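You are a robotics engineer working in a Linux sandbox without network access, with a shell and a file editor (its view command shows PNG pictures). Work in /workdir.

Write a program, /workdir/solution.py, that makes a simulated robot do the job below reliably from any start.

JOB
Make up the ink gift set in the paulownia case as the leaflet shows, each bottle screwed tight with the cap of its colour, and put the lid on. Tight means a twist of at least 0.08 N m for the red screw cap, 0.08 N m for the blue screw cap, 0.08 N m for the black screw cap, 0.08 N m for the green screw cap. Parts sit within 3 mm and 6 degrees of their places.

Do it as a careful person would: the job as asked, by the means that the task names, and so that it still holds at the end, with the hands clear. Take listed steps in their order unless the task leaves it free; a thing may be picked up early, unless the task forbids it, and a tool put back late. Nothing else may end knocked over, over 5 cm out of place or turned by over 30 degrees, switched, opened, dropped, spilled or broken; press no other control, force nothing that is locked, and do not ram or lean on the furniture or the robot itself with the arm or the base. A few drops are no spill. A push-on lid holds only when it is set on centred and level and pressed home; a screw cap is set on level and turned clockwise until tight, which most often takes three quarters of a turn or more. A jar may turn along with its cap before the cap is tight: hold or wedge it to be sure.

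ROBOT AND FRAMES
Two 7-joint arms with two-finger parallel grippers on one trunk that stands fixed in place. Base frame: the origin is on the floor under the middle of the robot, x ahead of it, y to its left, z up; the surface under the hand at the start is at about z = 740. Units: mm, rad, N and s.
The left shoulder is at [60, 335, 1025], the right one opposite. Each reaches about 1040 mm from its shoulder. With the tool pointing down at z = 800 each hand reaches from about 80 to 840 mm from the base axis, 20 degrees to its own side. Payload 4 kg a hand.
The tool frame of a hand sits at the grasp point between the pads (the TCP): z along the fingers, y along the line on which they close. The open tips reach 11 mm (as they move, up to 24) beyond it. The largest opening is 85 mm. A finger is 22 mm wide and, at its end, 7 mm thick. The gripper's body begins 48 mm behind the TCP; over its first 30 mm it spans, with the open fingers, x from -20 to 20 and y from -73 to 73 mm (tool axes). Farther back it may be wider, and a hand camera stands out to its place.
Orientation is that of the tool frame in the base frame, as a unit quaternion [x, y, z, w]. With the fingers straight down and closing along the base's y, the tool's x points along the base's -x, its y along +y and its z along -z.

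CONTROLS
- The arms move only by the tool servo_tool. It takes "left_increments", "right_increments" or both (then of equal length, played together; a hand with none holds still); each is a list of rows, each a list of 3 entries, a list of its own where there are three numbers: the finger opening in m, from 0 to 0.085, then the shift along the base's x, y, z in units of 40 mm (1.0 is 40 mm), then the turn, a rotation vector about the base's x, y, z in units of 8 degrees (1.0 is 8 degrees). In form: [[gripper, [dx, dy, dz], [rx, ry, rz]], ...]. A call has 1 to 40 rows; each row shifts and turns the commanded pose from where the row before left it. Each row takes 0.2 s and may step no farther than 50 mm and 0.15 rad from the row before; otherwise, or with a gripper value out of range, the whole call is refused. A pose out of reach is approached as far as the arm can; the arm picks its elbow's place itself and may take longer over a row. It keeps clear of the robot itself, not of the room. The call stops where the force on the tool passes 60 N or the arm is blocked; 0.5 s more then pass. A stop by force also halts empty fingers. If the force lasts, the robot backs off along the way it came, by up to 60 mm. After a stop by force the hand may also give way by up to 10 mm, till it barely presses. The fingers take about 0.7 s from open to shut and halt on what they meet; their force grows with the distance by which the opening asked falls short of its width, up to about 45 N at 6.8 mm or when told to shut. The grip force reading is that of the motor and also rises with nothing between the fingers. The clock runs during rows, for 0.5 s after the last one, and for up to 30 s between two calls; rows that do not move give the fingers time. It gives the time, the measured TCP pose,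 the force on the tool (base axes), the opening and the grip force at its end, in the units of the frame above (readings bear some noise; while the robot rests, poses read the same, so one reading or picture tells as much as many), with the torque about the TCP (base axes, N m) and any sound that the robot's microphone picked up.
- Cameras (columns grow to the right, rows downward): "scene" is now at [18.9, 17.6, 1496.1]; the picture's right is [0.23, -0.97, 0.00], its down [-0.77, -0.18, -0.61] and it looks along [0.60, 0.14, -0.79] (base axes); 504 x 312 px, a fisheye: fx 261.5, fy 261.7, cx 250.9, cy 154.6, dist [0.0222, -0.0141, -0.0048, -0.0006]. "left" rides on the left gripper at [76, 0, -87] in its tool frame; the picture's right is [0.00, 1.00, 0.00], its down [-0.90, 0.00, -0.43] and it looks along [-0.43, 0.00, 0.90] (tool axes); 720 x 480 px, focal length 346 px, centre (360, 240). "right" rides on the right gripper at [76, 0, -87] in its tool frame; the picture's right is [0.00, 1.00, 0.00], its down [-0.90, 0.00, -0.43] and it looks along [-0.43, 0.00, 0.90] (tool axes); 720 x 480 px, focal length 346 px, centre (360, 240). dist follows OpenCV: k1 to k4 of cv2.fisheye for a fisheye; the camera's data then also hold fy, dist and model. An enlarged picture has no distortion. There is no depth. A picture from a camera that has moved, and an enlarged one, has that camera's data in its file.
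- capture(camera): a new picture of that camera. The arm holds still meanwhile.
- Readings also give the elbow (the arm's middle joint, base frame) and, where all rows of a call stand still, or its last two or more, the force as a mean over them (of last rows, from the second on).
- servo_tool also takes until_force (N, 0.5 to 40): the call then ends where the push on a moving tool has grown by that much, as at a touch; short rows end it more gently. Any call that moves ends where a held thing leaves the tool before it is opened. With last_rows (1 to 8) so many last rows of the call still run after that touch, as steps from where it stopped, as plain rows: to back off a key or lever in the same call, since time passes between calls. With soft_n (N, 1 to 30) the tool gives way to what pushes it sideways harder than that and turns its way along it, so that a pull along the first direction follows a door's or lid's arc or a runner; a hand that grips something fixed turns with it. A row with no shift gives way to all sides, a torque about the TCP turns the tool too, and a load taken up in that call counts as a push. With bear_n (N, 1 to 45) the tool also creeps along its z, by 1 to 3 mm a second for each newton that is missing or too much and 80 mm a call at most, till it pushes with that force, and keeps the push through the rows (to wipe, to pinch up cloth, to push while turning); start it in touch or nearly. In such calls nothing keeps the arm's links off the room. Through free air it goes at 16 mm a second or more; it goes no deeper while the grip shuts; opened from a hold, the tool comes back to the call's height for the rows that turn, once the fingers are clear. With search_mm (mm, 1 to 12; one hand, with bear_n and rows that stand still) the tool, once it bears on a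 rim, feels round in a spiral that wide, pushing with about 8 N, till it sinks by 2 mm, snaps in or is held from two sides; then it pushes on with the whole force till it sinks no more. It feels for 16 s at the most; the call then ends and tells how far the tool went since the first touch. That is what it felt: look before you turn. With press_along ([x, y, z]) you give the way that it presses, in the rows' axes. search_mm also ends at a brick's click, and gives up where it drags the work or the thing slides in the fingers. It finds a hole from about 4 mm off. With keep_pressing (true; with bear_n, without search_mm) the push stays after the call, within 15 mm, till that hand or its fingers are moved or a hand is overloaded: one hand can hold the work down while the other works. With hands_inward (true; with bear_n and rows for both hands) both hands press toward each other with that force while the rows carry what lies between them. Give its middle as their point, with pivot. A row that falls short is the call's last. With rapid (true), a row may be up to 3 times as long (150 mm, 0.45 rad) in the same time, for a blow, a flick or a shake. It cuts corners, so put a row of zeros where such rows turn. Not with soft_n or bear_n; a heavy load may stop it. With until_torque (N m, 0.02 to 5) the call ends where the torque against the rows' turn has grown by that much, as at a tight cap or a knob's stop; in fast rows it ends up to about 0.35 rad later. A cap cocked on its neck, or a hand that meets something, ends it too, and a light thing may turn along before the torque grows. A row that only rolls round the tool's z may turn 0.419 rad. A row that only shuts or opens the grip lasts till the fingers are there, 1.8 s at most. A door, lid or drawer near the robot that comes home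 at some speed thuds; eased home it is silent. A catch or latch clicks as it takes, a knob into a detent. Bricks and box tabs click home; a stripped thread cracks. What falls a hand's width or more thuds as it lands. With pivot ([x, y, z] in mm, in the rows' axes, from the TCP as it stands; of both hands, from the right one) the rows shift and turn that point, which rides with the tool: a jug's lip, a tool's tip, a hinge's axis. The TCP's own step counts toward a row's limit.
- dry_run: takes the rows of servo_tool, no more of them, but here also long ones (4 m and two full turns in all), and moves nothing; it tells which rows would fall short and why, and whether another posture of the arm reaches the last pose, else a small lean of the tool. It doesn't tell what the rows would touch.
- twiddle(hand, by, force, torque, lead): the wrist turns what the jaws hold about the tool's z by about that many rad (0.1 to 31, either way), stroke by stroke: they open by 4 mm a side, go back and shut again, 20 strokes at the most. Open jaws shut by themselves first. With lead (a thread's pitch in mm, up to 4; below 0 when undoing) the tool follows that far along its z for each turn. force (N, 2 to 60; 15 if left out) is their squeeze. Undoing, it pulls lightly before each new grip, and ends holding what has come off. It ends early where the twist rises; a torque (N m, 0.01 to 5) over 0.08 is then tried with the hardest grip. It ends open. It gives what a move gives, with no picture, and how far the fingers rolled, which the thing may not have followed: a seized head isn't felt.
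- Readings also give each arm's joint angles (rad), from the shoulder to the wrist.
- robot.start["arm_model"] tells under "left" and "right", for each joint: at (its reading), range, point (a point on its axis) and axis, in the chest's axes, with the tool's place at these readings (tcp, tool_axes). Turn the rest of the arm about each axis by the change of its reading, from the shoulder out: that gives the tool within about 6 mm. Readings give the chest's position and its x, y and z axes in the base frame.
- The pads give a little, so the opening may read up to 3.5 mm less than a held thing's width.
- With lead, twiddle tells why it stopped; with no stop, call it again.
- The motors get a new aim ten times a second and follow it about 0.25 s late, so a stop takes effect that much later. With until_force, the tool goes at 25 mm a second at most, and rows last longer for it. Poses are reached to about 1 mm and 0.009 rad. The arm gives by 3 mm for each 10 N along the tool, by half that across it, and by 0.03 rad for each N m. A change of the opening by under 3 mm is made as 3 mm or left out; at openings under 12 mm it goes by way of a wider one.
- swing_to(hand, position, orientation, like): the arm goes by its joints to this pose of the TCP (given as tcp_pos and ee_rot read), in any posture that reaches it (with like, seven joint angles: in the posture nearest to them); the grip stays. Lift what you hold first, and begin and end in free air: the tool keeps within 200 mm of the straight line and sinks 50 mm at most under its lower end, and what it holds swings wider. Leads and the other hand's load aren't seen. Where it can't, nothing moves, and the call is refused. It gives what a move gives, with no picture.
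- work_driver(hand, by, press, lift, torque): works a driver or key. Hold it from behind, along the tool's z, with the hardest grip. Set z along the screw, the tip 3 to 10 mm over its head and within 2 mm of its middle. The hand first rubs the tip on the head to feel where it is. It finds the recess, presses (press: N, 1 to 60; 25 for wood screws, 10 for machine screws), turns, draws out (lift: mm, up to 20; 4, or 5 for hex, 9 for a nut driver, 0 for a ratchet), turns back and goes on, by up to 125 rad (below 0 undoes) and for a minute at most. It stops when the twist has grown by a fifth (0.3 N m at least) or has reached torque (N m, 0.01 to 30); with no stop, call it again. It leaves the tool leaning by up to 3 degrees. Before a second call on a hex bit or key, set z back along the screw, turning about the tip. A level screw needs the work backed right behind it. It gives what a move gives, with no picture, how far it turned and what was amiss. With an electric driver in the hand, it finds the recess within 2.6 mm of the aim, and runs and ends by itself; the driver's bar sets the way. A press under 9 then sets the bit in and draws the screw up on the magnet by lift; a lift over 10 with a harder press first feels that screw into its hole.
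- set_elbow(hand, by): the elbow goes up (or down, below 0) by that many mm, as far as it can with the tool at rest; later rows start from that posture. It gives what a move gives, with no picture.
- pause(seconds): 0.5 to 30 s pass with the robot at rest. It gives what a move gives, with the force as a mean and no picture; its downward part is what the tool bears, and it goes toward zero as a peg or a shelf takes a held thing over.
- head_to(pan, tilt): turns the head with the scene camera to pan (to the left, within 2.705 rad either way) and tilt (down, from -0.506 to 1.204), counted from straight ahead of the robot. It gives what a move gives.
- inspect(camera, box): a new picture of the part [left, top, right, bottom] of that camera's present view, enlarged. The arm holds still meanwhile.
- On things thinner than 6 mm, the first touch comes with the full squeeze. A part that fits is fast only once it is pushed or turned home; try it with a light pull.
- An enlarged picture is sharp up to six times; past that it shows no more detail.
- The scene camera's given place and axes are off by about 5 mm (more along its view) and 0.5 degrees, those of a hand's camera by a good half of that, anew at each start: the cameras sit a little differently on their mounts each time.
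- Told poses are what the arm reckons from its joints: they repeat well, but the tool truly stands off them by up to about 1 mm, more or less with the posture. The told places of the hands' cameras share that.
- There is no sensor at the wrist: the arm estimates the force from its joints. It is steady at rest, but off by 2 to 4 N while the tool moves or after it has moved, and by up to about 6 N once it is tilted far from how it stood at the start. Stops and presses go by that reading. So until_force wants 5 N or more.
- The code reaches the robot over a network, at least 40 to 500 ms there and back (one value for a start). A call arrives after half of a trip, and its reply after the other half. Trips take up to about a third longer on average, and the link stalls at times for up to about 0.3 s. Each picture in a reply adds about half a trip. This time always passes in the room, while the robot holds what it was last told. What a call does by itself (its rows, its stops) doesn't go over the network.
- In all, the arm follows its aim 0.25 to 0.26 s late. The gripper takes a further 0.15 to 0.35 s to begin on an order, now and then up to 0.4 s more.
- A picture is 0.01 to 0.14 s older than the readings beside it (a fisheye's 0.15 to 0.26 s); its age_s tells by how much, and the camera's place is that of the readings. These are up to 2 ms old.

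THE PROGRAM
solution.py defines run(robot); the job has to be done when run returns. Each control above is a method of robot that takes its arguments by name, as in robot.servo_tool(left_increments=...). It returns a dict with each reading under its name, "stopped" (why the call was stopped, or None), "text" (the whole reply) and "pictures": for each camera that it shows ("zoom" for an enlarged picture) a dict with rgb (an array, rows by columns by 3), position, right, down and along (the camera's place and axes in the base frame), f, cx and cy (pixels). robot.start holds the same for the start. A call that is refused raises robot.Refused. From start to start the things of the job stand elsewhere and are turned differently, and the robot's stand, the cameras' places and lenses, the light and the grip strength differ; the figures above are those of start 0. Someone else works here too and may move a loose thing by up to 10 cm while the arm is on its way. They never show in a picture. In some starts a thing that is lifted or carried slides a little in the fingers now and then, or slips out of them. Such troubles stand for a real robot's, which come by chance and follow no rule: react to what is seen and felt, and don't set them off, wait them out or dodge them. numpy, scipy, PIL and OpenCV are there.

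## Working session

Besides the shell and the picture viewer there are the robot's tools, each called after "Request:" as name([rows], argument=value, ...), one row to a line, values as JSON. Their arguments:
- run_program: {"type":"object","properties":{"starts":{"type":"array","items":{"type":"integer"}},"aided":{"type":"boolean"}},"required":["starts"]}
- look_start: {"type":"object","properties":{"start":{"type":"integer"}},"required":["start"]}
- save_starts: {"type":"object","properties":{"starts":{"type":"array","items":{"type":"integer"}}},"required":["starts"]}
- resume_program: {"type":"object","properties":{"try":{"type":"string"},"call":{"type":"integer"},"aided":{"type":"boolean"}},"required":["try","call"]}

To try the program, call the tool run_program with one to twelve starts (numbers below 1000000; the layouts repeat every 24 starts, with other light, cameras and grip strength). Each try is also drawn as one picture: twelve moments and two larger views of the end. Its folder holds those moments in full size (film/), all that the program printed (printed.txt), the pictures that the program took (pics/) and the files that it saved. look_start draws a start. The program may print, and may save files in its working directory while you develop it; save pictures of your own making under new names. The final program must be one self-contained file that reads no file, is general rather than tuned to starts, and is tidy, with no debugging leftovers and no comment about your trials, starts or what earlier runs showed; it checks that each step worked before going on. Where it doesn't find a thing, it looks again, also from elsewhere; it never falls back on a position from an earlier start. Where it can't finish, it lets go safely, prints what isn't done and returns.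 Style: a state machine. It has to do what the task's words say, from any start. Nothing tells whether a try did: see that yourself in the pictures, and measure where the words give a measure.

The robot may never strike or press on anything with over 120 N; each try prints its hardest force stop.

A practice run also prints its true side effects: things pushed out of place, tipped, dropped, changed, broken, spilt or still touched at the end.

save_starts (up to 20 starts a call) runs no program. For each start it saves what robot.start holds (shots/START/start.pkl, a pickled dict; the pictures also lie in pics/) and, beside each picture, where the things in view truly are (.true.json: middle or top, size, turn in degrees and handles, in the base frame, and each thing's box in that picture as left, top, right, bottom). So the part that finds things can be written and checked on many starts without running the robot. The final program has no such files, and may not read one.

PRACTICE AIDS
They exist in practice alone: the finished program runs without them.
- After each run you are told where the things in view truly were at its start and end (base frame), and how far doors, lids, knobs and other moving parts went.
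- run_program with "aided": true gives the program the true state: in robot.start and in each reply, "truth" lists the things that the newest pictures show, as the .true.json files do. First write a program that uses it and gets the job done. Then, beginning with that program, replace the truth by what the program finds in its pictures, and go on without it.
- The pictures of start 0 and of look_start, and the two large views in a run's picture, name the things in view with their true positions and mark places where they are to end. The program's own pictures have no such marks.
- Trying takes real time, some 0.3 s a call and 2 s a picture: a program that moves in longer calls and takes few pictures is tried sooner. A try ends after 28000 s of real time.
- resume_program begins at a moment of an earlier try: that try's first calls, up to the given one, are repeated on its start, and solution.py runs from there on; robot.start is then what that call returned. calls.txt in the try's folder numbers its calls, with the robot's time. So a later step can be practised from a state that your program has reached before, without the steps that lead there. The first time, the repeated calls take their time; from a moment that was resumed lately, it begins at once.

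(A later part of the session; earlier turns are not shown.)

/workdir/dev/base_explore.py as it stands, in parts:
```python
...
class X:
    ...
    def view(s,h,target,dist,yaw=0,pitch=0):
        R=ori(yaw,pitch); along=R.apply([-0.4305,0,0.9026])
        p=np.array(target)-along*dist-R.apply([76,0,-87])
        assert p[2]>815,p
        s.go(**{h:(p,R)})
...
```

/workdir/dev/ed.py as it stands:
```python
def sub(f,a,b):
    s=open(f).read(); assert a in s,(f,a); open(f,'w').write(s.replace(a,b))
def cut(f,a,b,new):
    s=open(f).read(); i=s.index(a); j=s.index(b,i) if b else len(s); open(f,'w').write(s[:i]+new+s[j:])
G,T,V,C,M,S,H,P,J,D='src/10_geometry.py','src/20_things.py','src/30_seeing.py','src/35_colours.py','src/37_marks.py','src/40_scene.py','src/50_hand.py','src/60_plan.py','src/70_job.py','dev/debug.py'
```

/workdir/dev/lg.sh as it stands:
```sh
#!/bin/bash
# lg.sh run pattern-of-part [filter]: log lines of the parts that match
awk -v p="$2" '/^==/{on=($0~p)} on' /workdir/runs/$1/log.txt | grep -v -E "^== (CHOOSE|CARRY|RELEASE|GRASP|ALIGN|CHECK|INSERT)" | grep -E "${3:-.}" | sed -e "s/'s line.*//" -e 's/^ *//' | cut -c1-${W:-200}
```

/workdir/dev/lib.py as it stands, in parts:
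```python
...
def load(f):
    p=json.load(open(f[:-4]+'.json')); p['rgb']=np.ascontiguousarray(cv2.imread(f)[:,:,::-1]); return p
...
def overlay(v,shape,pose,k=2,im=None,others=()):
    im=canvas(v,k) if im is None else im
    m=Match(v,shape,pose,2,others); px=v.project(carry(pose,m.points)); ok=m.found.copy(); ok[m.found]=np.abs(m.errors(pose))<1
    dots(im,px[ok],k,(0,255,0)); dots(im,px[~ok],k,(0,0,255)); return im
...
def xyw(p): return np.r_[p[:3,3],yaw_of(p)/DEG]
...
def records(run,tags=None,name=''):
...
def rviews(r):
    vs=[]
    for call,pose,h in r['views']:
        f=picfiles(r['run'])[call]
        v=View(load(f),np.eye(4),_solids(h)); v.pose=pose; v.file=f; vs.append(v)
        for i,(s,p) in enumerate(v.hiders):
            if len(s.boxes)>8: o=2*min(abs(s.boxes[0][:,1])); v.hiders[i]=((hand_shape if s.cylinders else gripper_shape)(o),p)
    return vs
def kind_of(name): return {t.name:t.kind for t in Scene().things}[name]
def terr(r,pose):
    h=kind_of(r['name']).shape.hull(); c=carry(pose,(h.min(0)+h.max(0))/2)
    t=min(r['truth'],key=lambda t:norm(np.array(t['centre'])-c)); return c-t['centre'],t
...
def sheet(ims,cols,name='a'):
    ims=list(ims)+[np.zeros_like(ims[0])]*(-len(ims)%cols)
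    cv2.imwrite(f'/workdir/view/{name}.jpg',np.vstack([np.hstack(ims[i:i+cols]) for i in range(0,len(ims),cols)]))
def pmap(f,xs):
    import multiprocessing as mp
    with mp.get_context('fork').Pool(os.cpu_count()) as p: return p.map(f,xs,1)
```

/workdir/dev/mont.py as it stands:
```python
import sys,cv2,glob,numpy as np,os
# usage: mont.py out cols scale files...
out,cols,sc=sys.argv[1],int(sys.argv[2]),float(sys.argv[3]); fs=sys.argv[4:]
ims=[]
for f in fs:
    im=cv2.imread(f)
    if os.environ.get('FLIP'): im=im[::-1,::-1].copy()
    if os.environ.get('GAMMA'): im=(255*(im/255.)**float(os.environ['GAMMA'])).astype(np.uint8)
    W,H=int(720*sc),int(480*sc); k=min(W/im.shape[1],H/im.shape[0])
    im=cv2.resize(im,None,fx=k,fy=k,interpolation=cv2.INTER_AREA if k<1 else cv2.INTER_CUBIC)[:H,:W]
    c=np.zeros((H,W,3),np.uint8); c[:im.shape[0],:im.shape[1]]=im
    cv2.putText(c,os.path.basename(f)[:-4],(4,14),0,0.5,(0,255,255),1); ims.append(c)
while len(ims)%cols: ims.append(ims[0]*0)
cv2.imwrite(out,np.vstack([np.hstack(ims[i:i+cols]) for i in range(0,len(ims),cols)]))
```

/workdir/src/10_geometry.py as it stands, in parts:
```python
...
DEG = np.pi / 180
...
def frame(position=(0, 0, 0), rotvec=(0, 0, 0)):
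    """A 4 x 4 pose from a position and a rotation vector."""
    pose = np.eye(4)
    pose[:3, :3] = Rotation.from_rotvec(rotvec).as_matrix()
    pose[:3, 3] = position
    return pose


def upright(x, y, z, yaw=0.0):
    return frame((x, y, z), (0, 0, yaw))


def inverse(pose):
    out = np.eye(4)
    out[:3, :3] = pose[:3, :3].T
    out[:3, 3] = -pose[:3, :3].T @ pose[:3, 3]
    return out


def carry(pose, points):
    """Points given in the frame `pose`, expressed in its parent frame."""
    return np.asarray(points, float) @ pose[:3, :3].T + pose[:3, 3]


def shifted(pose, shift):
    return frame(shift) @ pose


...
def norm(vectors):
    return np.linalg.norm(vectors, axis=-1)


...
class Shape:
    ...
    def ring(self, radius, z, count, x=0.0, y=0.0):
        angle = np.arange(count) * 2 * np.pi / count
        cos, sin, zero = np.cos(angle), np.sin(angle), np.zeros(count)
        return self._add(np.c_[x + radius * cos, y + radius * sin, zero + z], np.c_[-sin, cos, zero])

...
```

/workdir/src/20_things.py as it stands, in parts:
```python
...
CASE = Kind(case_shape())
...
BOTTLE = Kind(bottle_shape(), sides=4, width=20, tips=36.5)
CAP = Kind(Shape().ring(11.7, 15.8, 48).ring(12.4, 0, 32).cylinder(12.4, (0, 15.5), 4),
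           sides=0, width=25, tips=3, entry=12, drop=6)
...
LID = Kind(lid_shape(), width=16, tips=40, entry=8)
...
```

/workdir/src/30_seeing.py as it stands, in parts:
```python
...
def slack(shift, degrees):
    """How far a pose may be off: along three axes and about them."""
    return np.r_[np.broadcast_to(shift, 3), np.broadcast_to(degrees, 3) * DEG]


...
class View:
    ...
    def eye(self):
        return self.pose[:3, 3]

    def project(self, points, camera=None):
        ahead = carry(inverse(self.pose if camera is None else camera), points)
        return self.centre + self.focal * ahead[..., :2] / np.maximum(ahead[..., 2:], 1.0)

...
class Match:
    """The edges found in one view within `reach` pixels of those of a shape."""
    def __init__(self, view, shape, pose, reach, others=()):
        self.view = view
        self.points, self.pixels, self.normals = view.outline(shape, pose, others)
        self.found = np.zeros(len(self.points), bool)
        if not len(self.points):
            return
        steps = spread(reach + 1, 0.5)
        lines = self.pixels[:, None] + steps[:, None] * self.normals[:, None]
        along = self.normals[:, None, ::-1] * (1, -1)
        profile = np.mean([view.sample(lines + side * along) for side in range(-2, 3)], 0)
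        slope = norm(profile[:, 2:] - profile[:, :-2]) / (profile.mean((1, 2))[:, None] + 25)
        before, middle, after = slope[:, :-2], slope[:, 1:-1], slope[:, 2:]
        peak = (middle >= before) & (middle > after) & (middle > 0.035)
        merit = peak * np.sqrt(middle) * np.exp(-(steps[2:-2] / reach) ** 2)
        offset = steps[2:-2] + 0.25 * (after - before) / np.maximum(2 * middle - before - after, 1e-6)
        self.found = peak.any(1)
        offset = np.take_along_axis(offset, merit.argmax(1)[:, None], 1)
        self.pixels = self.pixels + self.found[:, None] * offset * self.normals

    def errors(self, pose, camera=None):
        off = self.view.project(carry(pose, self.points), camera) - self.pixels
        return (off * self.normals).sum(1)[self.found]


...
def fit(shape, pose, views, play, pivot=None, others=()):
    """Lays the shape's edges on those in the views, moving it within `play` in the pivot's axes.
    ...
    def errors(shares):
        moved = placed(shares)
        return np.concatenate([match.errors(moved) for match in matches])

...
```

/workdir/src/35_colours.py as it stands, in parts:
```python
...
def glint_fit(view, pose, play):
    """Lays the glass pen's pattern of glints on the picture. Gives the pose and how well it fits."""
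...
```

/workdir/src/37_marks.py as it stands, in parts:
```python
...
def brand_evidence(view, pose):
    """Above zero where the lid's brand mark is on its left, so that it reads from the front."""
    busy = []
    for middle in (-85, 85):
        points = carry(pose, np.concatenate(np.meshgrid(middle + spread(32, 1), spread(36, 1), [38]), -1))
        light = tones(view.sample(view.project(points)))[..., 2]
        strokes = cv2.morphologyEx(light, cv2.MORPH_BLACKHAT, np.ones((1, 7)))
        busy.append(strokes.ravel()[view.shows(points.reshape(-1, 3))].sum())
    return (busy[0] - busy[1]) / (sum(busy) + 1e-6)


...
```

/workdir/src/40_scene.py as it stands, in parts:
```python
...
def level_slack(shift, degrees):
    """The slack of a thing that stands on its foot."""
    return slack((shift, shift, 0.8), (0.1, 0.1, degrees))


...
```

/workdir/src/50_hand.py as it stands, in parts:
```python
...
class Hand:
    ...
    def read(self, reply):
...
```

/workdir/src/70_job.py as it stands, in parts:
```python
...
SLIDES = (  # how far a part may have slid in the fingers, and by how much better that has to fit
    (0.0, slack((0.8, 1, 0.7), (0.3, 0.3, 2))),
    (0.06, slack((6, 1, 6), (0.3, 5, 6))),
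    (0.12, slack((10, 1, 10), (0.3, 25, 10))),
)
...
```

```bash
cd /workdir && ls runs/017_start4/pics/*.png | sort -t/ -k4 -n | tail -3; python3 dev/mont.py view/a.jpg 2 0.9 $(ls runs/017_start4/pics/*.png | sort -t/ -k4 -n | tail -2); python3 - <<'E'
import json
for k in range(0,24):
    T={}
    for c in ('scene','left','right'):
        for t in json.load(open(f'/workdir/shots/{k}/pics/000_{c}.true.json'))['things']: T[t['name']]=t
    print(k,[(n[:12],T[n]['yaw']) for n in T if any(w in n for w in ('lid','long','pen'))])
print([t for n,t in T.items() if 'lid' in n])
E
```

```text
runs/017_start4/pics/977_zoom.png
runs/017_start4/pics/985_right.png
runs/017_start4/pics/987_zoom.png
0 [('long divider', -97.0), ('flocked pen ', -138.0), ('gift glass p', -127.0), ('paulownia ca', 68.0)]
1 [('long divider', -92.0), ('flocked pen ', -88.0), ('gift glass p', -79.0), ('paulownia ca', -70.0)]
2 [('long divider', -82.0), ('flocked pen ', 165.0), ('gift glass p', -96.0), ('paulownia ca', -16.0)]
3 [('long divider', -96.0), ('flocked pen ', 156.0), ('gift glass p', -95.0), ('paulownia ca', 95.0)]
4 [('long divider', -77.0), ('flocked pen ', -3.0), ('gift glass p', -86.0), ('paulownia ca', -2.0)]
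5 [('long divider', -95.0), ('flocked pen ', -151.0), ('gift glass p', -88.0), ('paulownia ca', -15.0)]
6 [('long divider', -89.0), ('flocked pen ', 115.0), ('gift glass p', -102.0), ('paulownia ca', -117.0)]
7 [('long divider', -94.0), ('flocked pen ', -71.0), ('gift glass p', -89.0), ('paulownia ca', -96.0)]
8 [('long divider', -90.0), ('flocked pen ', 2.0), ('gift glass p', -80.0), ('paulownia ca', 146.0)]
9 [('long divider', -92.0), ('flocked pen ', 127.0), ('gift glass p', -105.0), ('paulownia ca', -107.0)]
10 [('long divider', -89.0), ('flocked pen ', -100.0), ('gift glass p', -125.0), ('paulownia ca', -94.0)]
11 [('long divider', -101.0), ('flocked pen ', -84.0), ('gift glass p', -91.0), ('paulownia ca', 96.0)]
12 [('long divider', -87.0), ('flocked pen ', -63.0), ('gift glass p', -84.0), ('paulownia ca', 91.0)]
13 [('long divider', -86.0), ('flocked pen ', 8.0), ('gift glass p', -59.0), ('paulownia ca', 106.0)]
14 [('long divider', -103.0), ('flocked pen ', -84.0), ('gift glass p', -83.0), ('paulownia ca', -83.0)]
15 [('long divider', -81.0), ('flocked pen ', 85.0), ('gift glass p', -65.0), ('paulownia ca', 47.0)]
16 [('long divider', -88.0), ('flocked pen ', -99.0), ('gift glass p', -99.0), ('paulownia ca', -7.0)]
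17 [('long divider', -90.0), ('flocked pen ', -91.0), ('gift glass p', -101.0), ('paulownia ca', 90.0)]
18 [('long divider', -89.0), ('flocked pen ', 93.0), ('gift glass p', -57.0), ('paulownia ca', -85.0)]
19 [('long divider', -91.0), ('flocked pen ', -96.0), ('gift glass p', -102.0), ('paulownia ca', -156.0)]
20 [('long divider', -82.0), ('flocked pen ', -80.0), ('gift glass p', -120.0), ('paulownia ca', 90.0)]
21 [('long divider', -83.0), ('flocked pen ', -84.0), ('gift glass p', -80.0), ('paulownia ca', -90.0)]
22 [('long divider', -91.0), ('flocked pen ', -94.0), ('gift glass p', -107.0), ('paulownia ca', -106.0)]
23 [('long divider', -115.0), ('flocked pen ', -73.0), ('gift glass p', -98.0), ('paulownia ca', -91.0)]
[{'name': 'paulownia case lid', 'centre': [756.0, -360.0, 766.0], 'size': [260.0, 104.0, 52.0], 'yaw': -91.0, 'tilt': 0, 'foot_top_z': [740.0, 792.0], 'box': [139, 301, 347, 381]}]
```

View /workdir/view/a.jpg

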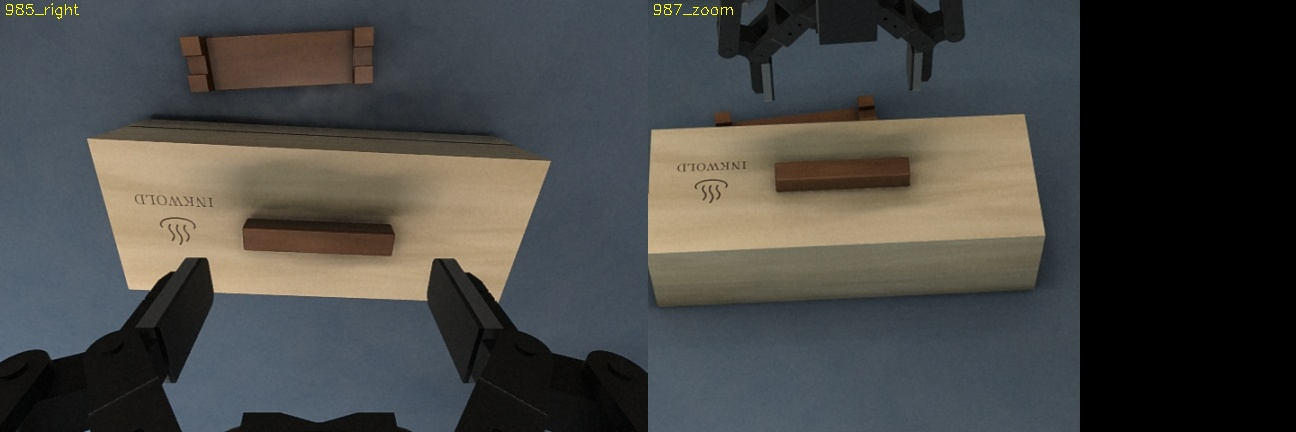

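```bash
cd /workdir && export OMP_NUM_THREADS=1 OPENBLAS_NUM_THREADS=1 && python3 - <<'E'
exec(open('dev/ed.py').read())
sub(M,"brand mark is on its left","brand mark is on its right")
sub(M,"for middle in (-85, 85):","for middle in (85, -85):")
E
cat > dev/t_pen.py <<'E'
exec(open('/workdir/dev/lib.py').read())
for run in sorted(os.listdir('/workdir/runs')):
    if run[:3] not in sys.argv[1:]: continue
    rs=[r for r in records(run,['seated'],'bottle')]
    if not rs or not rs[-1]['truth']: continue
    T={t['name']:t for t in rs[-1]['truth']}
    if 'gift glass pen' not in T: print(run,'no pen',list(T)); continue
    b=T['flocked pen bed']; p=T['gift glass pen']
    print(run,carry(inverse(upright(*b['centre'],b['yaw']*DEG)),p['centre']),b['yaw'],p['yaw'],p['tilt'],p['size'],p['foot_top_z'])
E
python3 dev/t_pen.py 016 017
```

```text
016_start0 [-0.03 -1.   10.  ] -88.0 -88.0 88 [10.0, 10.0, 158.0] [759.0, 775.0]
016_start1 [ 1. -1. 10.] -90.0 -91.0 88 [10.0, 10.0, 158.0] [759.0, 775.0]
016_start2 [ 0.  0. 10.] -91.0 -91.0 88 [10.0, 10.0, 158.0] [759.0, 775.0]
016_start3 [ 0.  0. 10.] -90.0 -89.0 88 [10.0, 10.0, 158.0] [759.0, 775.0]
016_start4 [ 1. -1. 10.] -90.0 -90.0 88 [10.0, 10.0, 158.0] [759.0, 775.0]
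016_start5 [ 1.02 -0.98 10.  ] -91.0 -90.0 88 [10.0, 10.0, 158.0] [759.0, 775.0]
017_start13 [ 1.    0.02 10.  ] -91.0 -91.0 88 [10.0, 10.0, 158.0] [759.0, 775.0]
017_start14 [ 2.  0. 10.] -90.0 -90.0 88 [10.0, 10.0, 158.0] [759.0, 775.0]
017_start4 [ 1.  1. 10.] -90.0 -91.0 88 [10.0, 10.0, 158.0] [759.0, 775.0]
017_start5 [ 0.  0. 10.] -89.0 -89.0 88 [10.0, 10.0, 158.0] [759.0, 775.0]
017_start6 [ 0. -1. 10.] -90.0 -90.0 88 [10.0, 10.0, 158.0] [759.0, 775.0]
017_start7 [ 0.03 -1.   10.  ] -92.0 -4.0 88 [10.0, 10.0, 158.0] [757.0, 777.0]
```

```bash
cd /workdir && export OMP_NUM_THREADS=1 OPENBLAS_NUM_THREADS=1 && cat > dev/t_refine.py <<'E'
exec(open('/workdir/dev/lib.py').read())
def one(run):
    out=[]
    for r in records(run,['refine'],sys.argv[1]):
        k=kind_of(r['name']); v=rviews(r)
        p,s=fit(k.shape,r['guess'],v,level_slack(3,2),others=r['others'])
        e=terr(r,p)[0]
        fs=[fit(k.shape,shifted(r['guess'],d),v,level_slack(3,2),others=r['others'])[1] for d in ((9,0,0),(0,-12,0),(-25,10,0))]
        out.append((s,norm(e[:2]),max(fs),r['guess'][2,3]>760))
    return out
a=np.array(sum(pmap(one,[r for r in sorted(os.listdir('/workdir/runs')) if r[:3] in sys.argv[2:]]),[]))
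for hi in (0,1):
    b=a[a[:,3]==hi]
    if len(b): print(len(b),'share low',np.sort(b[:,0])[:8],'med %.2f'%np.median(b[:,0]),'err',np.sort(b[:,1])[-4:],'false',np.sort(b[:,2])[-5:])
E
python3 dev/t_refine.py cap 016 017
python3 - <<'E'
exec(open('dev/ed.py').read())
sub(T,"ring(11.7, 15.8, 48)","ring(12.1, 15.8, 48)")
E
python3 dev/t_refine.py cap 016 017; python3 dev/t_slide.py cap | grep -v skip
python3 - <<'E'
exec(open('dev/ed.py').read())
sub(V,"""        self.view = view
        self.points, self.pixels""","""        self.view = view
        self.grain = max(1.0, 0.55 * view.focal / norm(pose[:3, 3] - view.eye))
        self.points, self.pixels""")
sub(V,"""        off = self.view.project(carry(pose, self.points), camera) - self.pixels
        return (off * self.normals).sum(1)[self.found]""","""        \"\"\"How far the edges are off, in pixels or, where those are finer, in half millimetres.\"\"\"
        off = self.view.project(carry(pose, self.points), camera) - self.pixels
        return (off * self.normals).sum(1)[self.found] / self.grain""")
E
python3 dev/t_refine.py cap 016 017; python3 dev/t_slide.py cap | grep -v skip
```

```text
66 share low [0.34 0.35 0.4  0.48 0.49 0.5  0.5  0.52] med 0.62 err [194.61 195.67 246.9  279.44] false [0.49 0.5  0.53 0.53 0.62]
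96 share low [0.42 0.44 0.45 0.45 0.5  0.5  0.51 0.52] med 0.68 err [ 4.62  5.1   9.63 10.06] false [0.61 0.63 0.64 0.65 0.73]
66 share low [0.64 0.69 0.7  0.73 0.74 0.76 0.77 0.77] med 0.84 err [194.62 195.85 246.77 279.39] false [0.51 0.52 0.53 0.6  0.66]
96 share low [0.41 0.44 0.51 0.55 0.56 0.6  0.62 0.63] med 0.81 err [ 4.84  4.98  9.76 10.12] false [0.59 0.6  0.61 0.69 0.7 ]
cap steady 38 err>0.8: 0 >1.5: 0 >3: 0 ref share min/med 0.54 0.76 bad: share-ref []
cap slid 76 err>0.8: 25 >1.5: 14 >3: 4 ref share min/med 0.54 0.76 bad: share-ref [-0.09 -0.08 -0.03 -0.03 -0.01 -0.01 -0.    0.    0.03  0.03  0.06  0.09  0.11  0.21]
66 share low [0.68 0.72 0.73 0.76 0.78 0.8  0.8  0.81] med 0.87 err [194.64 195.84 246.77 279.4 ] false [0.54 0.55 0.55 0.64 0.68]
96 share low [0.43 0.47 0.52 0.59 0.64 0.64 0.65 0.65] med 0.84 err [ 4.84  4.99 10.07 12.22] false [0.62 0.63 0.64 0.73 0.73]
cap steady 38 err>0.8: 1 >1.5: 0 >3: 0 ref share min/med 0.64 0.83 bad: share-ref []
cap slid 76 err>0.8: 24 >1.5: 14 >3: 5 ref share min/med 0.64 0.83 bad: share-ref [-0.13 -0.07 -0.07 -0.06 -0.04 -0.02 -0.01 -0.01 -0.01  0.01  0.05  0.05  0.05  0.15]
```

```bash
cd /workdir && export OMP_NUM_THREADS=1 OPENBLAS_NUM_THREADS=1 && grep -c "grain" src/30_seeing.py; grep -h "calibrated\|^   head" runs/01[67]*/log.txt | awk '{print $1,$NF}' | sort | awk '{a[$1]=a[$1]" "$2} END{for(k in a) print k,a[k]}'; grep -h " anchor" runs/01[67]*/log.txt | awk '{print $(NF-1)}' | sort | head -30 | xargs; grep -h " register" runs/01[67]*/log.txt | awk '{print $NF}' | sort | head -30 | xargs; grep -h " closed" runs/01[67]*/log.txt | awk '{print $2}' | sort -n | uniq | xargs
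cat > dev/t_glint.py <<'E'
exec(open('/workdir/dev/lib.py').read())
for run in sorted(os.listdir('/workdir/runs')):
    if run[:3] not in sys.argv[1:]: continue
    r=records(run,['seated'],'pen bed')[-1]; v=rviews(r)[0]
    st=sorted(glob.glob(f'/workdir/runs/{run}/state*.pkl'))[5]; th=pickle.load(open(st,'rb'))['things']
    print(run,'empty bed %.2f'%glint_fit(v,r['guess']@frame((0,0,18)),slack((8,6,0),3))[1],'case',xyw(th[0][0])[:2],'leaflet',xyw(th[3][0]))
E
python3 dev/t_glint.py 016 017; grep -h "^   pen " runs/01[67]*/log.txt
```

```text
2
head  0.97 0.98 0.98 0.98 0.99 0.99 0.99 0.99 0.99 0.99 0.99 0.99
calibrated  0.98 0.98 0.98 0.99 0.99 0.99 0.99 0.99 0.99 0.99 0.99 0.99 0.99 0.99 0.99 0.99 0.99 0.99 0.99 0.99 0.99 0.99 1.00 1.00
0.41 0.43 0.44 0.44 0.46 0.46 0.53 0.66 0.67 0.70 0.71 0.72 0.73 0.73 0.76 0.76 0.77 0.78 0.79 0.79 0.79 0.79 0.80 0.81 0.81 0.81 0.82 0.82 0.82 0.82
0.27 0.27 0.29 0.33 0.41 0.43 0.49 0.50 0.54 0.57 0.60 0.62 0.64 0.67 0.68 0.68 0.68 0.70 0.72 0.72 0.74 0.74 0.75 0.80 0.81 0.82 0.83 0.83 0.84 0.84
4.80 5.20 6.30 6.40 6.50 15.90 16.00 16.50 16.80 18.80 18.90 19.10 19.20 19.30 24.30 24.40 24.80 24.90 33.20 33.30 33.60 33.70 35.20 40.70 40.90 41.10 41.20 41.60
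016_start0 empty bed 0.04 case [549.94 -50.93] leaflet [830.   82.5 740.  -90. ]
016_start1 empty bed 0.01 case [550.25 -49.83] leaflet [830.   -7.5 740.  -90. ]
016_start2 empty bed 0.03 case [551.03  49.61] leaflet [832.5  22.5 740.  -90. ]
016_start3 empty bed 0.03 case [599.79 -51.03] leaflet [487.5 597.5 740.  180. ]
016_start4 empty bed 0.04 case [549.88 -51.07] leaflet [832.5 -52.5 740.  -90. ]
016_start5 empty bed 0.02 case [548.79  99.95] leaflet [842.5 130.  740.  -90. ]
017_start13 empty bed 0.00 case [551.2   -0.63] leaflet [850.  -82.5 740.  -90. ]
017_start14 empty bed 0.06 case [550.11  -0.75] leaflet [857.5 -35.  740.  -90. ]
017_start4 empty bed 0.04 case [549.85 -50.75] leaflet [832.5 -52.5 740.  -90. ]
017_start5 empty bed 0.03 case [549.14  99.82] leaflet [842.5 130.  740.  -90. ]
017_start6 empty bed 0.03 case [548.87  99.41] leaflet [835. 100. 740. -90.]
017_start7 empty bed 0.01 case [551.58  49.11] leaflet [847.5  62.5 740.  -90. ]
   pen [-2.54 -0.89 0.00 0.00 0.00 -2.50] 0.27
   pen [0.51 0.49 0.00 0.00 0.00 -1.00] 0.26
   pen [-3.99 1.03 0.00 -0.00 0.00 -0.50] 0.31
   pen [-3.50 0.50 0.00 0.00 0.00 0.00] 0.27
   pen [-3.50 1.50 -0.00 0.00 0.00 0.00] 0.28
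   pen [-2.55 -1.93 0.00 -0.00 0.00 -1.50] 0.31
```

```bash
cd /workdir && W=130 dev/lg.sh 017_start6 " lid call" "anchor|dip|wiggled|inhand" | awk '!(/inhand/ && ++n%2==0)' | head -60
```

```text
inhand [-0.17 0.95 -0.03 -0.03 -0.01 -0.00] 0.76 T:[-1.04 2.49 -0.20] yaw -179.7 tilt 0 d417
inhand [-1.90 0.95 -0.04 -0.04 -0.01 -0.01] 0.85 T:[-0.94 4.22 -0.19] yaw -179.7 tilt 0 d421
anchor [3.71 3.37 0.10 -0.00 0.00 -0.07] 0.93 d423
inhand [-0.03 0.36 0.52 -0.00 0.10 0.03] 0.83 T:[-1.47 4.58 -0.02] yaw -179.7 tilt 0 d426
anchor [4.72 -1.83 0.05 -0.00 0.00 0.01] 0.94 d428
inhand [0.56 0.86 -0.11 -0.07 -0.45 0.10] 0.69 T:[-2.30 3.76 -0.10] yaw -179.8 tilt 2 d431
anchor [2.05 0.69 0.09 0.00 0.00 -0.49] 0.86 d433
dip 8.06 [1.91 -2.85 7.53 -0.18 0.16 0.30] [-1.00 -0.50 8.60] [0.07 0.03 -0.16]
wiggled 6.88 [1.98 -2.78 6.52 -0.00 -0.16 0.38] [-1.20 -0.10 5.00] [-0.06 -0.04 -0.11]
inhand [-2.08 -0.18 -0.36 -0.13 -0.32 -0.03] 0.76 T:[-1.46 5.52 -0.32] yaw -179.7 tilt 2 d436
anchor [0.62 0.76 0.04 -0.00 0.00 0.35] 0.78 d438
dip 6.86 [1.81 -0.76 6.35 -0.28 -0.11 -0.03] [-0.70 -1.60 9.20] [-0.07 0.48 -0.05]
inhand [3.78 0.03 -0.50 -0.14 -0.15 0.05] 0.70 T:[-2.49 0.66 -0.49] yaw -179.9 tilt 2 d441
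anchor [0.32 0.31 0.00 -0.00 0.00 0.05] 0.79 d443
dip 6.56 [-0.70 -0.93 6.28 -0.23 0.03 -0.18] [-1.70 0.30 5.60] [-0.08 0.26 -0.01]
wiggled 5.72 [-0.68 0.36 5.58 -0.06 0.04 -0.34] [0.60 -0.30 6.00] [0.02 0.28 -0.04]
inhand [-0.05 0.55 -0.04 -0.01 0.11 0.02] 0.65 T:[-1.45 4.26 0.12] yaw -179.9 tilt 3 d446
anchor [-4.25 0.30 -0.12 -0.00 -0.00 -0.18] 0.90 d448
dip 5.51 [-0.57 4.16 5.29 -0.23 -0.00 -0.08] [0.30 -0.50 8.50] [0.08 0.35 -0.08]
inhand [4.81 -0.57 0.16 -0.07 0.20 0.04] 0.77 T:[-1.48 -0.30 -0.22] yaw -180.0 tilt 1 d451
anchor [-4.80 0.26 -0.10 0.00 -0.00 -0.01] 0.88 d453
dip 7.34 [-0.61 7.49 7.01 0.23 0.05 -0.09] [3.90 2.50 7.20] [-0.27 0.53 -0.10]
wiggled 7.31 [-0.32 6.51 6.62 0.23 0.21 -0.17] [1.90 0.80 3.20] [-0.16 0.35 0.03]
inhand [-0.34 -0.43 -0.03 -0.06 0.48 -0.10] 0.78 T:[-1.12 4.15 -0.37] yaw -179.9 tilt 1 d456
anchor [0.46 0.38 0.07 0.00 0.00 -0.08] 0.97 d458
dip 4.53 [-0.66 1.21 3.83 0.51 0.11 -0.07] [-0.70 -0.50 1.30] [-0.20 -0.16 -0.02]
inhand [-0.12 0.05 0.28 -0.04 0.39 -0.06] 0.82 T:[-1.14 3.94 -0.30] yaw -179.9 tilt 0 d461
anchor [-0.39 -0.27 0.02 0.00 0.00 0.02] 1.00 d463
dip 1.46 [-0.72 1.55 0.96 0.49 0.02 -0.06] [-0.30 -0.30 1.70] [-0.18 -0.19 -0.01]
```

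```bash
cd /workdir && python3 dev/mont.py view/a.jpg 2 0.9 runs/017_start6/d426* runs/017_start6/d428*
```

```text
(no output)
```

View /workdir/view/a.jpg

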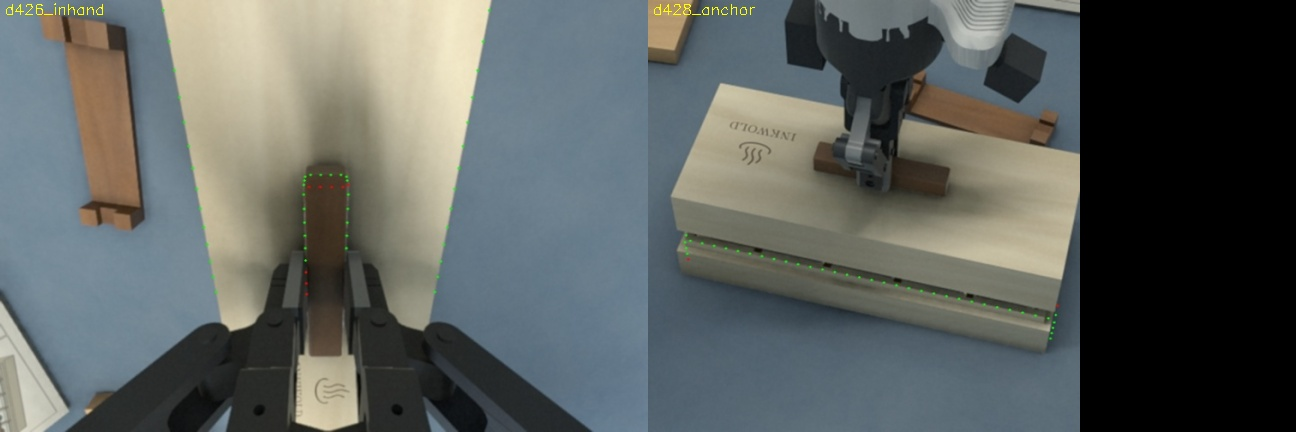

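```bash
cd /workdir && export OMP_NUM_THREADS=1 OPENBLAS_NUM_THREADS=1 && cat > dev/t_lid.py <<'E'
exec(open('/workdir/dev/lib.py').read())
def one(run):
    out=[]; rng=np.random.default_rng(0)
    for r in records(run,['inhand'],'lid')[:4]:
        vs=rviews(r); pads=r['pivot']; oth=[o for o in r['others'] if norm(o[1][:2,3]-pads[:2,3])<10]
        for k in range(2):
            d=frame(rng.uniform(-4,4,3)*(1,0,1),(0,rng.uniform(-6,6)*DEG,0)) if k else np.eye(4)
            g=pads@d@inverse(pads)@r['guess']; row=[k]
            for n in (1,2):
                fs=[(*fit(LID.shape,g,vs[:n],play*(1,1,1,1,1,.1),pads,oth),doubt) for doubt,play in SLIDES]
                p,s,_=max(fs,key=lambda f:f[1]-f[2]); row+=[norm(terr(r,p)[0]),s]
            out.append(row)
    return out
a=np.array(sum(pmap(one,[r for r in sorted(os.listdir('/workdir/runs')) if r[:3] in sys.argv[1:]]),[]))
for k in (0,1):
    b=a[a[:,0]==k]; print(k,len(b))
    for c in (1,3): print('  err med %.1f'%np.median(b[:,c]),np.sort(b[:,c])[-6:],'share',np.sort(b[:,c+1])[:3])
E
python3 dev/t_lid.py 016 017; grep -H " anchor" runs/01[67]*/log.txt | awk '$(NF-1)<0.78{print $1,$(NF-1),$NF}' | sed 's/.log.txt://;s/runs.//' | xargs
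```

```text
0 16
  err med 3.9 [4.16 4.32 4.46 4.48 4.5  4.82] share [0.69 0.72 0.85]
  err med 1.4 [1.58 1.64 1.69 2.4  2.47 2.54] share [0.56 0.6  0.62]
1 16
  err med 3.7 [4.18 4.33 4.42 4.55 4.79 5.7 ] share [0.76 0.78 0.85]
  err med 1.2 [1.3  1.58 1.65 1.67 2.36 2.48] share [0.55 0.56 0.59]
016_start1 0.46 d268 016_start2 0.76 d272 016_start4 0.76 d311 016_start4 0.73 d318 017_start14 0.44 d275 017_start14 0.41 d281 017_start14 0.44 d287 017_start14 0.43 d293 017_start14 0.53 d299 017_start14 0.72 d458 017_start4 0.70 d238 017_start4 0.66 d245 017_start4 0.77 d271 017_start4 0.73 d278 017_start4 0.71 d335 017_start5 0.46 d284 017_start7 0.67 d455
```

```bash
cd /workdir && export OMP_NUM_THREADS=1 OPENBLAS_NUM_THREADS=1 && python3 - <<'E'
exec(open('/workdir/dev/lib.py').read())
r=records('017_start6',['inhand'],'lid')[0]; vs=rviews(r); pads=r['pivot']
p,s=fit(LID.shape,r['guess'],vs,SLIDES[1][1]*(1,1,1,1,1,.1),pads,[])
print(s,terr(r,p)[0],terr(r,r['guess'])[0])
cv2.imwrite('/tmp/l0.png',overlay(vs[0],LID.shape,p,1)); cv2.imwrite('/tmp/l1.png',overlay(vs[1],LID.shape,p,1))
E
python3 dev/mont.py view/a.jpg 3 0.7 /tmp/l0.png /tmp/l1.png runs/016_start1/d268* runs/017_start5/d284* runs/017_start4/d245* runs/017_start7/d455*
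```

```text
0.831453691457305 [-1.17 -0.35 -0.13] [-0.1   2.26 -0.23]
```

View /workdir/view/a.jpg

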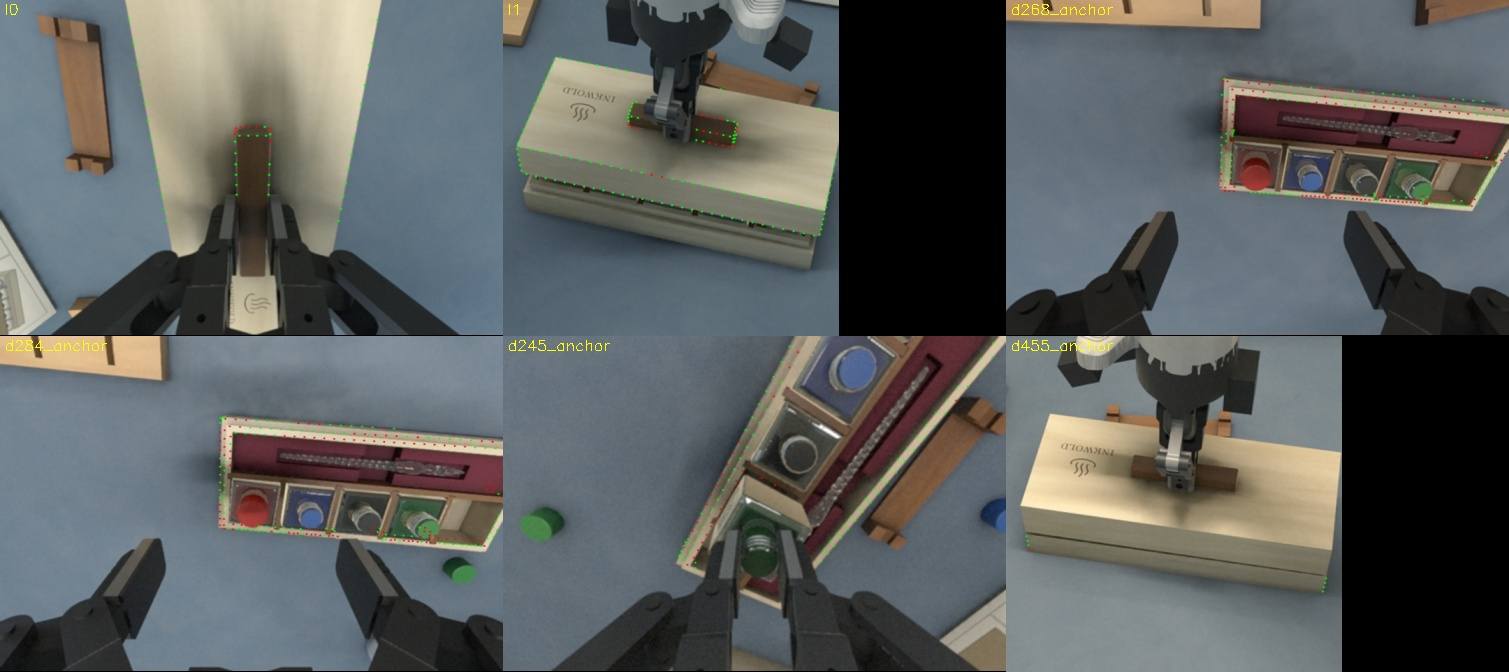

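```bash
cd /workdir && export OMP_NUM_THREADS=1 OPENBLAS_NUM_THREADS=1 && W=120 dev/lg.sh 017_start4 "green bottle" "anchor|register|dip|down"; python3 - <<'E'
exec(open('/workdir/dev/lib.py').read())
rs=records('017_start4',['anchor'])
ims=[]
for r in rs:
    v=rviews(r)[0]; m=Match(v,CASE.shape,r['pose'],2,r['others']); s=np.exp(-m.errors(r['pose'])**4).sum()/len(m.points)
    if s<0.8: print(v.file,s,len(m.points),m.found.mean()); ims.append(overlay(v,CASE.shape,r['pose'],2,others=r['others'])[100:800,400:1200])
sheet(ims[1:3],2)
E
```

```text
anchor [0.36 0.23 -0.37 -0.02 -0.04 -0.04] 0.88 d217
register [-0.10 -1.21 0.36 -0.03 -0.00 -0.01] 0.97
anchor [-0.41 -0.02 -0.46 0.01 -0.02 0.02] 0.94 d224
register [-0.11 -0.80 0.44 -0.02 -0.01 -0.01] 0.96
anchor [0.09 0.30 -0.57 0.01 0.03 0.01] 0.85 d231
register [0.18 -0.87 0.55 -0.01 -0.00 -0.01] 0.95
anchor [-0.17 0.29 -0.11 0.01 0.00 0.09] 0.70 d238
register [0.50 -0.71 0.22 -0.01 0.03 -0.07] 0.97
anchor [-0.11 6.03 0.47 0.05 -0.00 0.08] 0.66 d245
register [-2.26 -1.20 0.69 -0.02 0.03 -0.07] 0.80
dip 29.64 [0.52 0.02 29.6 -0.01 0.11 0.14] [-1.90 -1.20 2.00] [0.30 -0.03 0.05]
dip 29.33 [0.24 -0.22 29.2 0.25 0.10 -0.01] [-0.80 -5.10 4.10] [0.79 -0.06 -0.05]
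dip 29.80 [0.04 0.34 29.6 -0.36 0.19 -0.01] [-0.90 -3.60 2.90] [0.56 -0.07 0.04]
dip 29.56 [-0.01 -0.11 29.5 -0.02 -0.14 -0.11] [-1.40 -1.10 2.80] [0.27 -0.24 0.12]
dip 29.43 [0.32 1.36 29.4 -0.06 0.01 0.40] [-1.60 -0.80 3.90] [0.14 -0.14 0.10]
dip 29.33 [0.23 0.76 29.1 -0.25 0.38 0.14] [-3.40 1.30 5.30] [0.06 -0.45 0.06]
dip 29.70 [-0.54 -1.00 29.6 0.08 -0.20 0.14] [0.80 -0.80 2.90] [0.08 0.01 0.08]
dip 29.50 [-0.17 -0.72 29.3 0.06 -0.46 -0.11] [-0.90 -1.20 4.10] [0.21 -0.15 0.13]
dip 29.51 [-1.14 -0.03 29.4 -0.05 0.27 0.46] [-1.40 -1.10 3.00] [0.18 -0.24 0.08]
dip 29.10 [-1.61 0.08 28.9 -0.03 0.53 0.14] [-0.40 -1.20 5.90] [0.30 -0.03 0.12]
dip 29.32 [1.30 -0.16 29.2 -0.08 -0.24 0.14] [-2.10 -2.20 2.50] [0.38 -0.29 0.14]
dip 29.08 [1.33 -0.50 29.0 -0.12 -0.09 -0.11] [-1.90 -3.40 6.10] [0.81 -0.24 0.04]
dip 30.70 [-1.76 1.99 30.6 0.08 -0.20 0.40] [-1.80 -1.20 3.50] [0.36 -0.15 0.16]
dip 29.82 [-1.45 1.84 29.7 0.02 -0.30 0.40] [-1.10 -2.50 1.70] [0.46 -0.15 0.07]
dip 29.60 [1.13 -1.52 29.5 0.05 0.21 -0.11] [-0.30 -2.00 2.70] [0.16 -0.04 -0.02]
dip 29.27 [1.28 -0.96 29.1 0.21 0.25 -0.21] [0.40 -2.00 4.40] [0.37 0.17 0.06]
dip 29.38 [1.59 1.49 29.2 -0.14 -0.34 0.30] [-0.30 -1.30 3.90] [0.31 0.00 0.02]
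dip 28.93 [1.52 0.56 28.9 -0.06 0.01 -0.21] [0.80 -2.20 4.50] [0.62 0.08 0.02]
dip 29.23 [-1.87 -0.76 29.2 -0.06 0.01 0.30] [-0.60 -3.20 2.60] [0.47 -0.25 0.14]
dip 29.08 [-1.73 -1.36 29.0 -0.16 0.07 -0.11] [-1.20 -1.70 2.10] [0.43 -0.23 0.00]
anchor [-0.69 -4.25 -0.01 -0.03 -0.04 -0.39] 0.89 d250
register [0.02 -1.05 -0.03 -0.03 0.01 -0.03] 0.96
anchor [-0.24 -0.15 -0.39 -0.00 -0.02 0.02] 0.94 d257
register [-0.17 -0.77 0.34 -0.02 0.00 -0.02] 0.96
anchor [0.21 0.08 -0.42 -0.00 0.02 -0.00] 0.82 d264
register [-0.10 -0.96 0.35 -0.01 0.00 -0.01] 0.94
anchor [0.10 0.06 -0.56 -0.01 -0.00 0.03] 0.77 d271
register [-0.03 -1.01 0.47 -0.01 0.02 -0.03] 0.97
anchor [0.05 -0.19 -0.49 -0.01 0.01 0.03] 0.73 d278
register [-0.21 -1.05 0.45 -0.00 0.02 -0.05] 0.96
dip 27.47 [-0.97 -0.05 27.4 -0.09 -0.16 0.07] [-0.60 -1.30 -1.00] [0.24 -0.12 0.07]
dip 24.57 [-0.67 0.25 24.5 -0.09 -0.16 0.07] [0.30 -0.60 -1.90] [0.13 0.01 0.07]
down 0.97 [0.22 0.77 0.88 -0.09 -0.16 0.17] [-1.70 -1.40 3.90] [0.56 -0.04 0.22]
anchor [-0.05 -0.11 -0.35 -0.02 0.04 -0.01] 0.90 d283
register [-0.31 -0.91 0.35 -0.00 0.02 -0.03] 0.99
/workdir/runs/017_start4/pics/415_left.png 0.6945583649106907 109 0.9724770642201835
/workdir/runs/017_start4/pics/420_left.png 0.6516759343625307 102 0.9803921568627451
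/workdir/runs/017_start4/pics/483_left.png 0.7715030143713626 107 0.9439252336448598
/workdir/runs/017_start4/pics/487_left.png 0.732986545490051 101 0.9207920792079208
/workdir/runs/017_start4/pics/640_left.png 0.7035238933862812 136 0.9558823529411765
```

View /workdir/view/a.jpg

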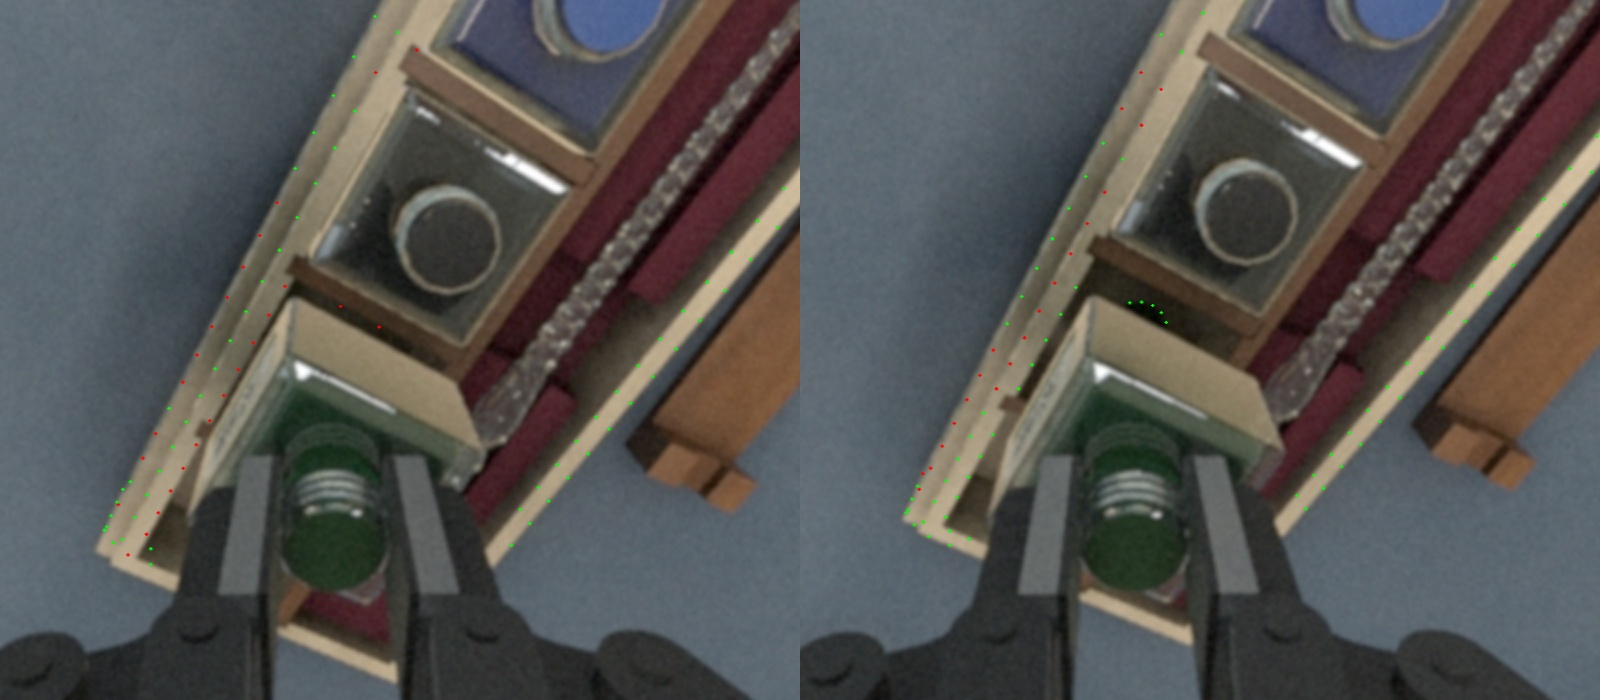

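```bash
cd /workdir && for r in runs/016*; do echo $r $(grep "== SCREW" $r/log.txt | awk '{print $3}' | uniq -c | xargs) $(grep -c GIVE_UP $r/log.txt); done; for r in runs/01[67]*; do awk '/^==/{on=($0~/cap/)} on&&/ dip /{l=$0} on&&/== SCREW/&&l{print substr(FILENAME,6,11), substr(l,1,60); l=""}' $r/log.txt; done | awk '{x=$7<0?-$7:$7; y=$8<0?-$8:$8; if (x>1.2||y>1.2||$3>7.9) print}'
```

```text
runs/016_start0 3 red 3 blue 3 black 3 green 1
runs/016_start1 3 red 3 blue 3 black 1 green 1
runs/016_start2 3 red 3 blue 3 black 3 green 1
runs/016_start3 3 red 3 blue 1 black 3 green 1
runs/016_start4 3 red 3 blue 2 black 1 green 1
runs/016_start5 3 red 3 blue 3 black 1 green 1
017_start14    dip 8.40 [0.43 -0.09 8.35 0.10 0.18 -0.31] [-1.10 0.20 -0
017_start4/    dip 8.36 [0.18 -0.00 8.34 0.05 0.09 -0.18] [0.80 0.70 1.4
017_start4/    dip 8.36 [0.55 0.13 8.35 0.04 -0.04 0.19] [-2.60 -1.50 1.
017_start6/    dip 8.30 [0.05 -0.29 8.29 0.03 -0.00 -0.22] [1.50 -0.80 0
017_start6/    dip 8.49 [-0.21 0.39 8.46 -0.02 -0.13 0.34] [0.00 -1.10 1
017_start7/    dip 8.33 [-0.06 0.05 8.27 0.08 -0.25 0.17] [0.90 0.00 1.0
017_start7/    dip 7.99 [-0.17 -0.08 7.93 0.18 0.25 -0.32] [1.90 -0.50 1
017_start7/    dip 8.30 [-0.01 0.29 8.22 0.26 0.27 -0.12] [0.70 -0.90 0.
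```

```bash
cd /workdir && W=140 dev/lg.sh 016_start4 "black cap" "inhand|dip|turn|seated|SCREW|closed|TRUTH" | cut -c1-140 | head -50
```

```text
closed 24.40 [1.10 0.60 1.40] [-0.36 -0.16 0.20 -0.06 -0.10 0.25]
inhand [-0.32 -0.11 -0.14 0.00 0.00 0.00] 0.52 T:[-0.72 0.28 -1.02] yaw -115.9 tilt 0 d348
inhand [-0.66 -0.26 0.11 -0.01 1.13 0.00] 0.61 T:[-0.98 0.42 -1.27] yaw -115.9 tilt 0 d350
inhand [-0.83 -0.23 0.58 -0.00 2.63 0.00] 0.81 T:[-1.04 0.39 -1.74] yaw -115.9 tilt 0 d352
inhand [0.18 0.31 -0.03 -0.01 -0.02 -0.00] 0.67 T:[-0.70 -0.28 -1.75] yaw -115.8 tilt 3 d355
inhand [0.34 0.18 -0.13 -0.02 -0.91 0.00] 0.76 T:[-0.61 -0.15 -1.64] yaw -115.8 tilt 3 d357
inhand [0.33 0.18 -0.12 -0.02 -1.04 0.00] 0.76 T:[-0.63 -0.15 -1.65] yaw -115.8 tilt 3 d359
dip 9.37 [-0.47 0.03 9.28 -0.40 -0.01 0.31] [0.40 0.20 1.10] [-0.12 0.08 0.27]
dip 6.91 [-0.16 0.73 6.87 -0.17 -0.01 0.31] [0.60 -0.40 3.60] [0.02 -0.02 0.28]
== SCREW black cap call 601 t 1013
turn True 1.80 1.35 [530.0 -53.8 809.1] 19.80 0.24 2
turn True 1.80 0.22 [528.9 -53.2 805.8] 22.00 0.25 2
closed 24.40 [0.90 0.10 4.60] [0.25 -0.02 0.86 -0.02 0.26 0.16]
== SCREW black cap call 618 t 1048
turn True 1.00 5.55 [532.5 -52.8 804.7] 23.00 0.19 0
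turn False 0.00 5.49 [532.6 -53.1 804.7] 1.40 0.13 1
turn False -0.10 5.42 [532.4 -52.7 804.7] 1.00 0.08 2
turn False -0.10 5.37 [532.9 -52.3 804.7] 1.30 -0.01 3
seated [-0.91 -1.52 1.17 0.70 -0.20 -0.00] 0.65 T:[-2.48 -0.22 -4.96] yaw 53.6 tilt 0 d363
seated [-0.93 0.22 5.18 0.49 0.10 -0.00] 0.92 T:[-0.71 -0.22 -0.95] yaw 53.6 tilt 0 d365
```

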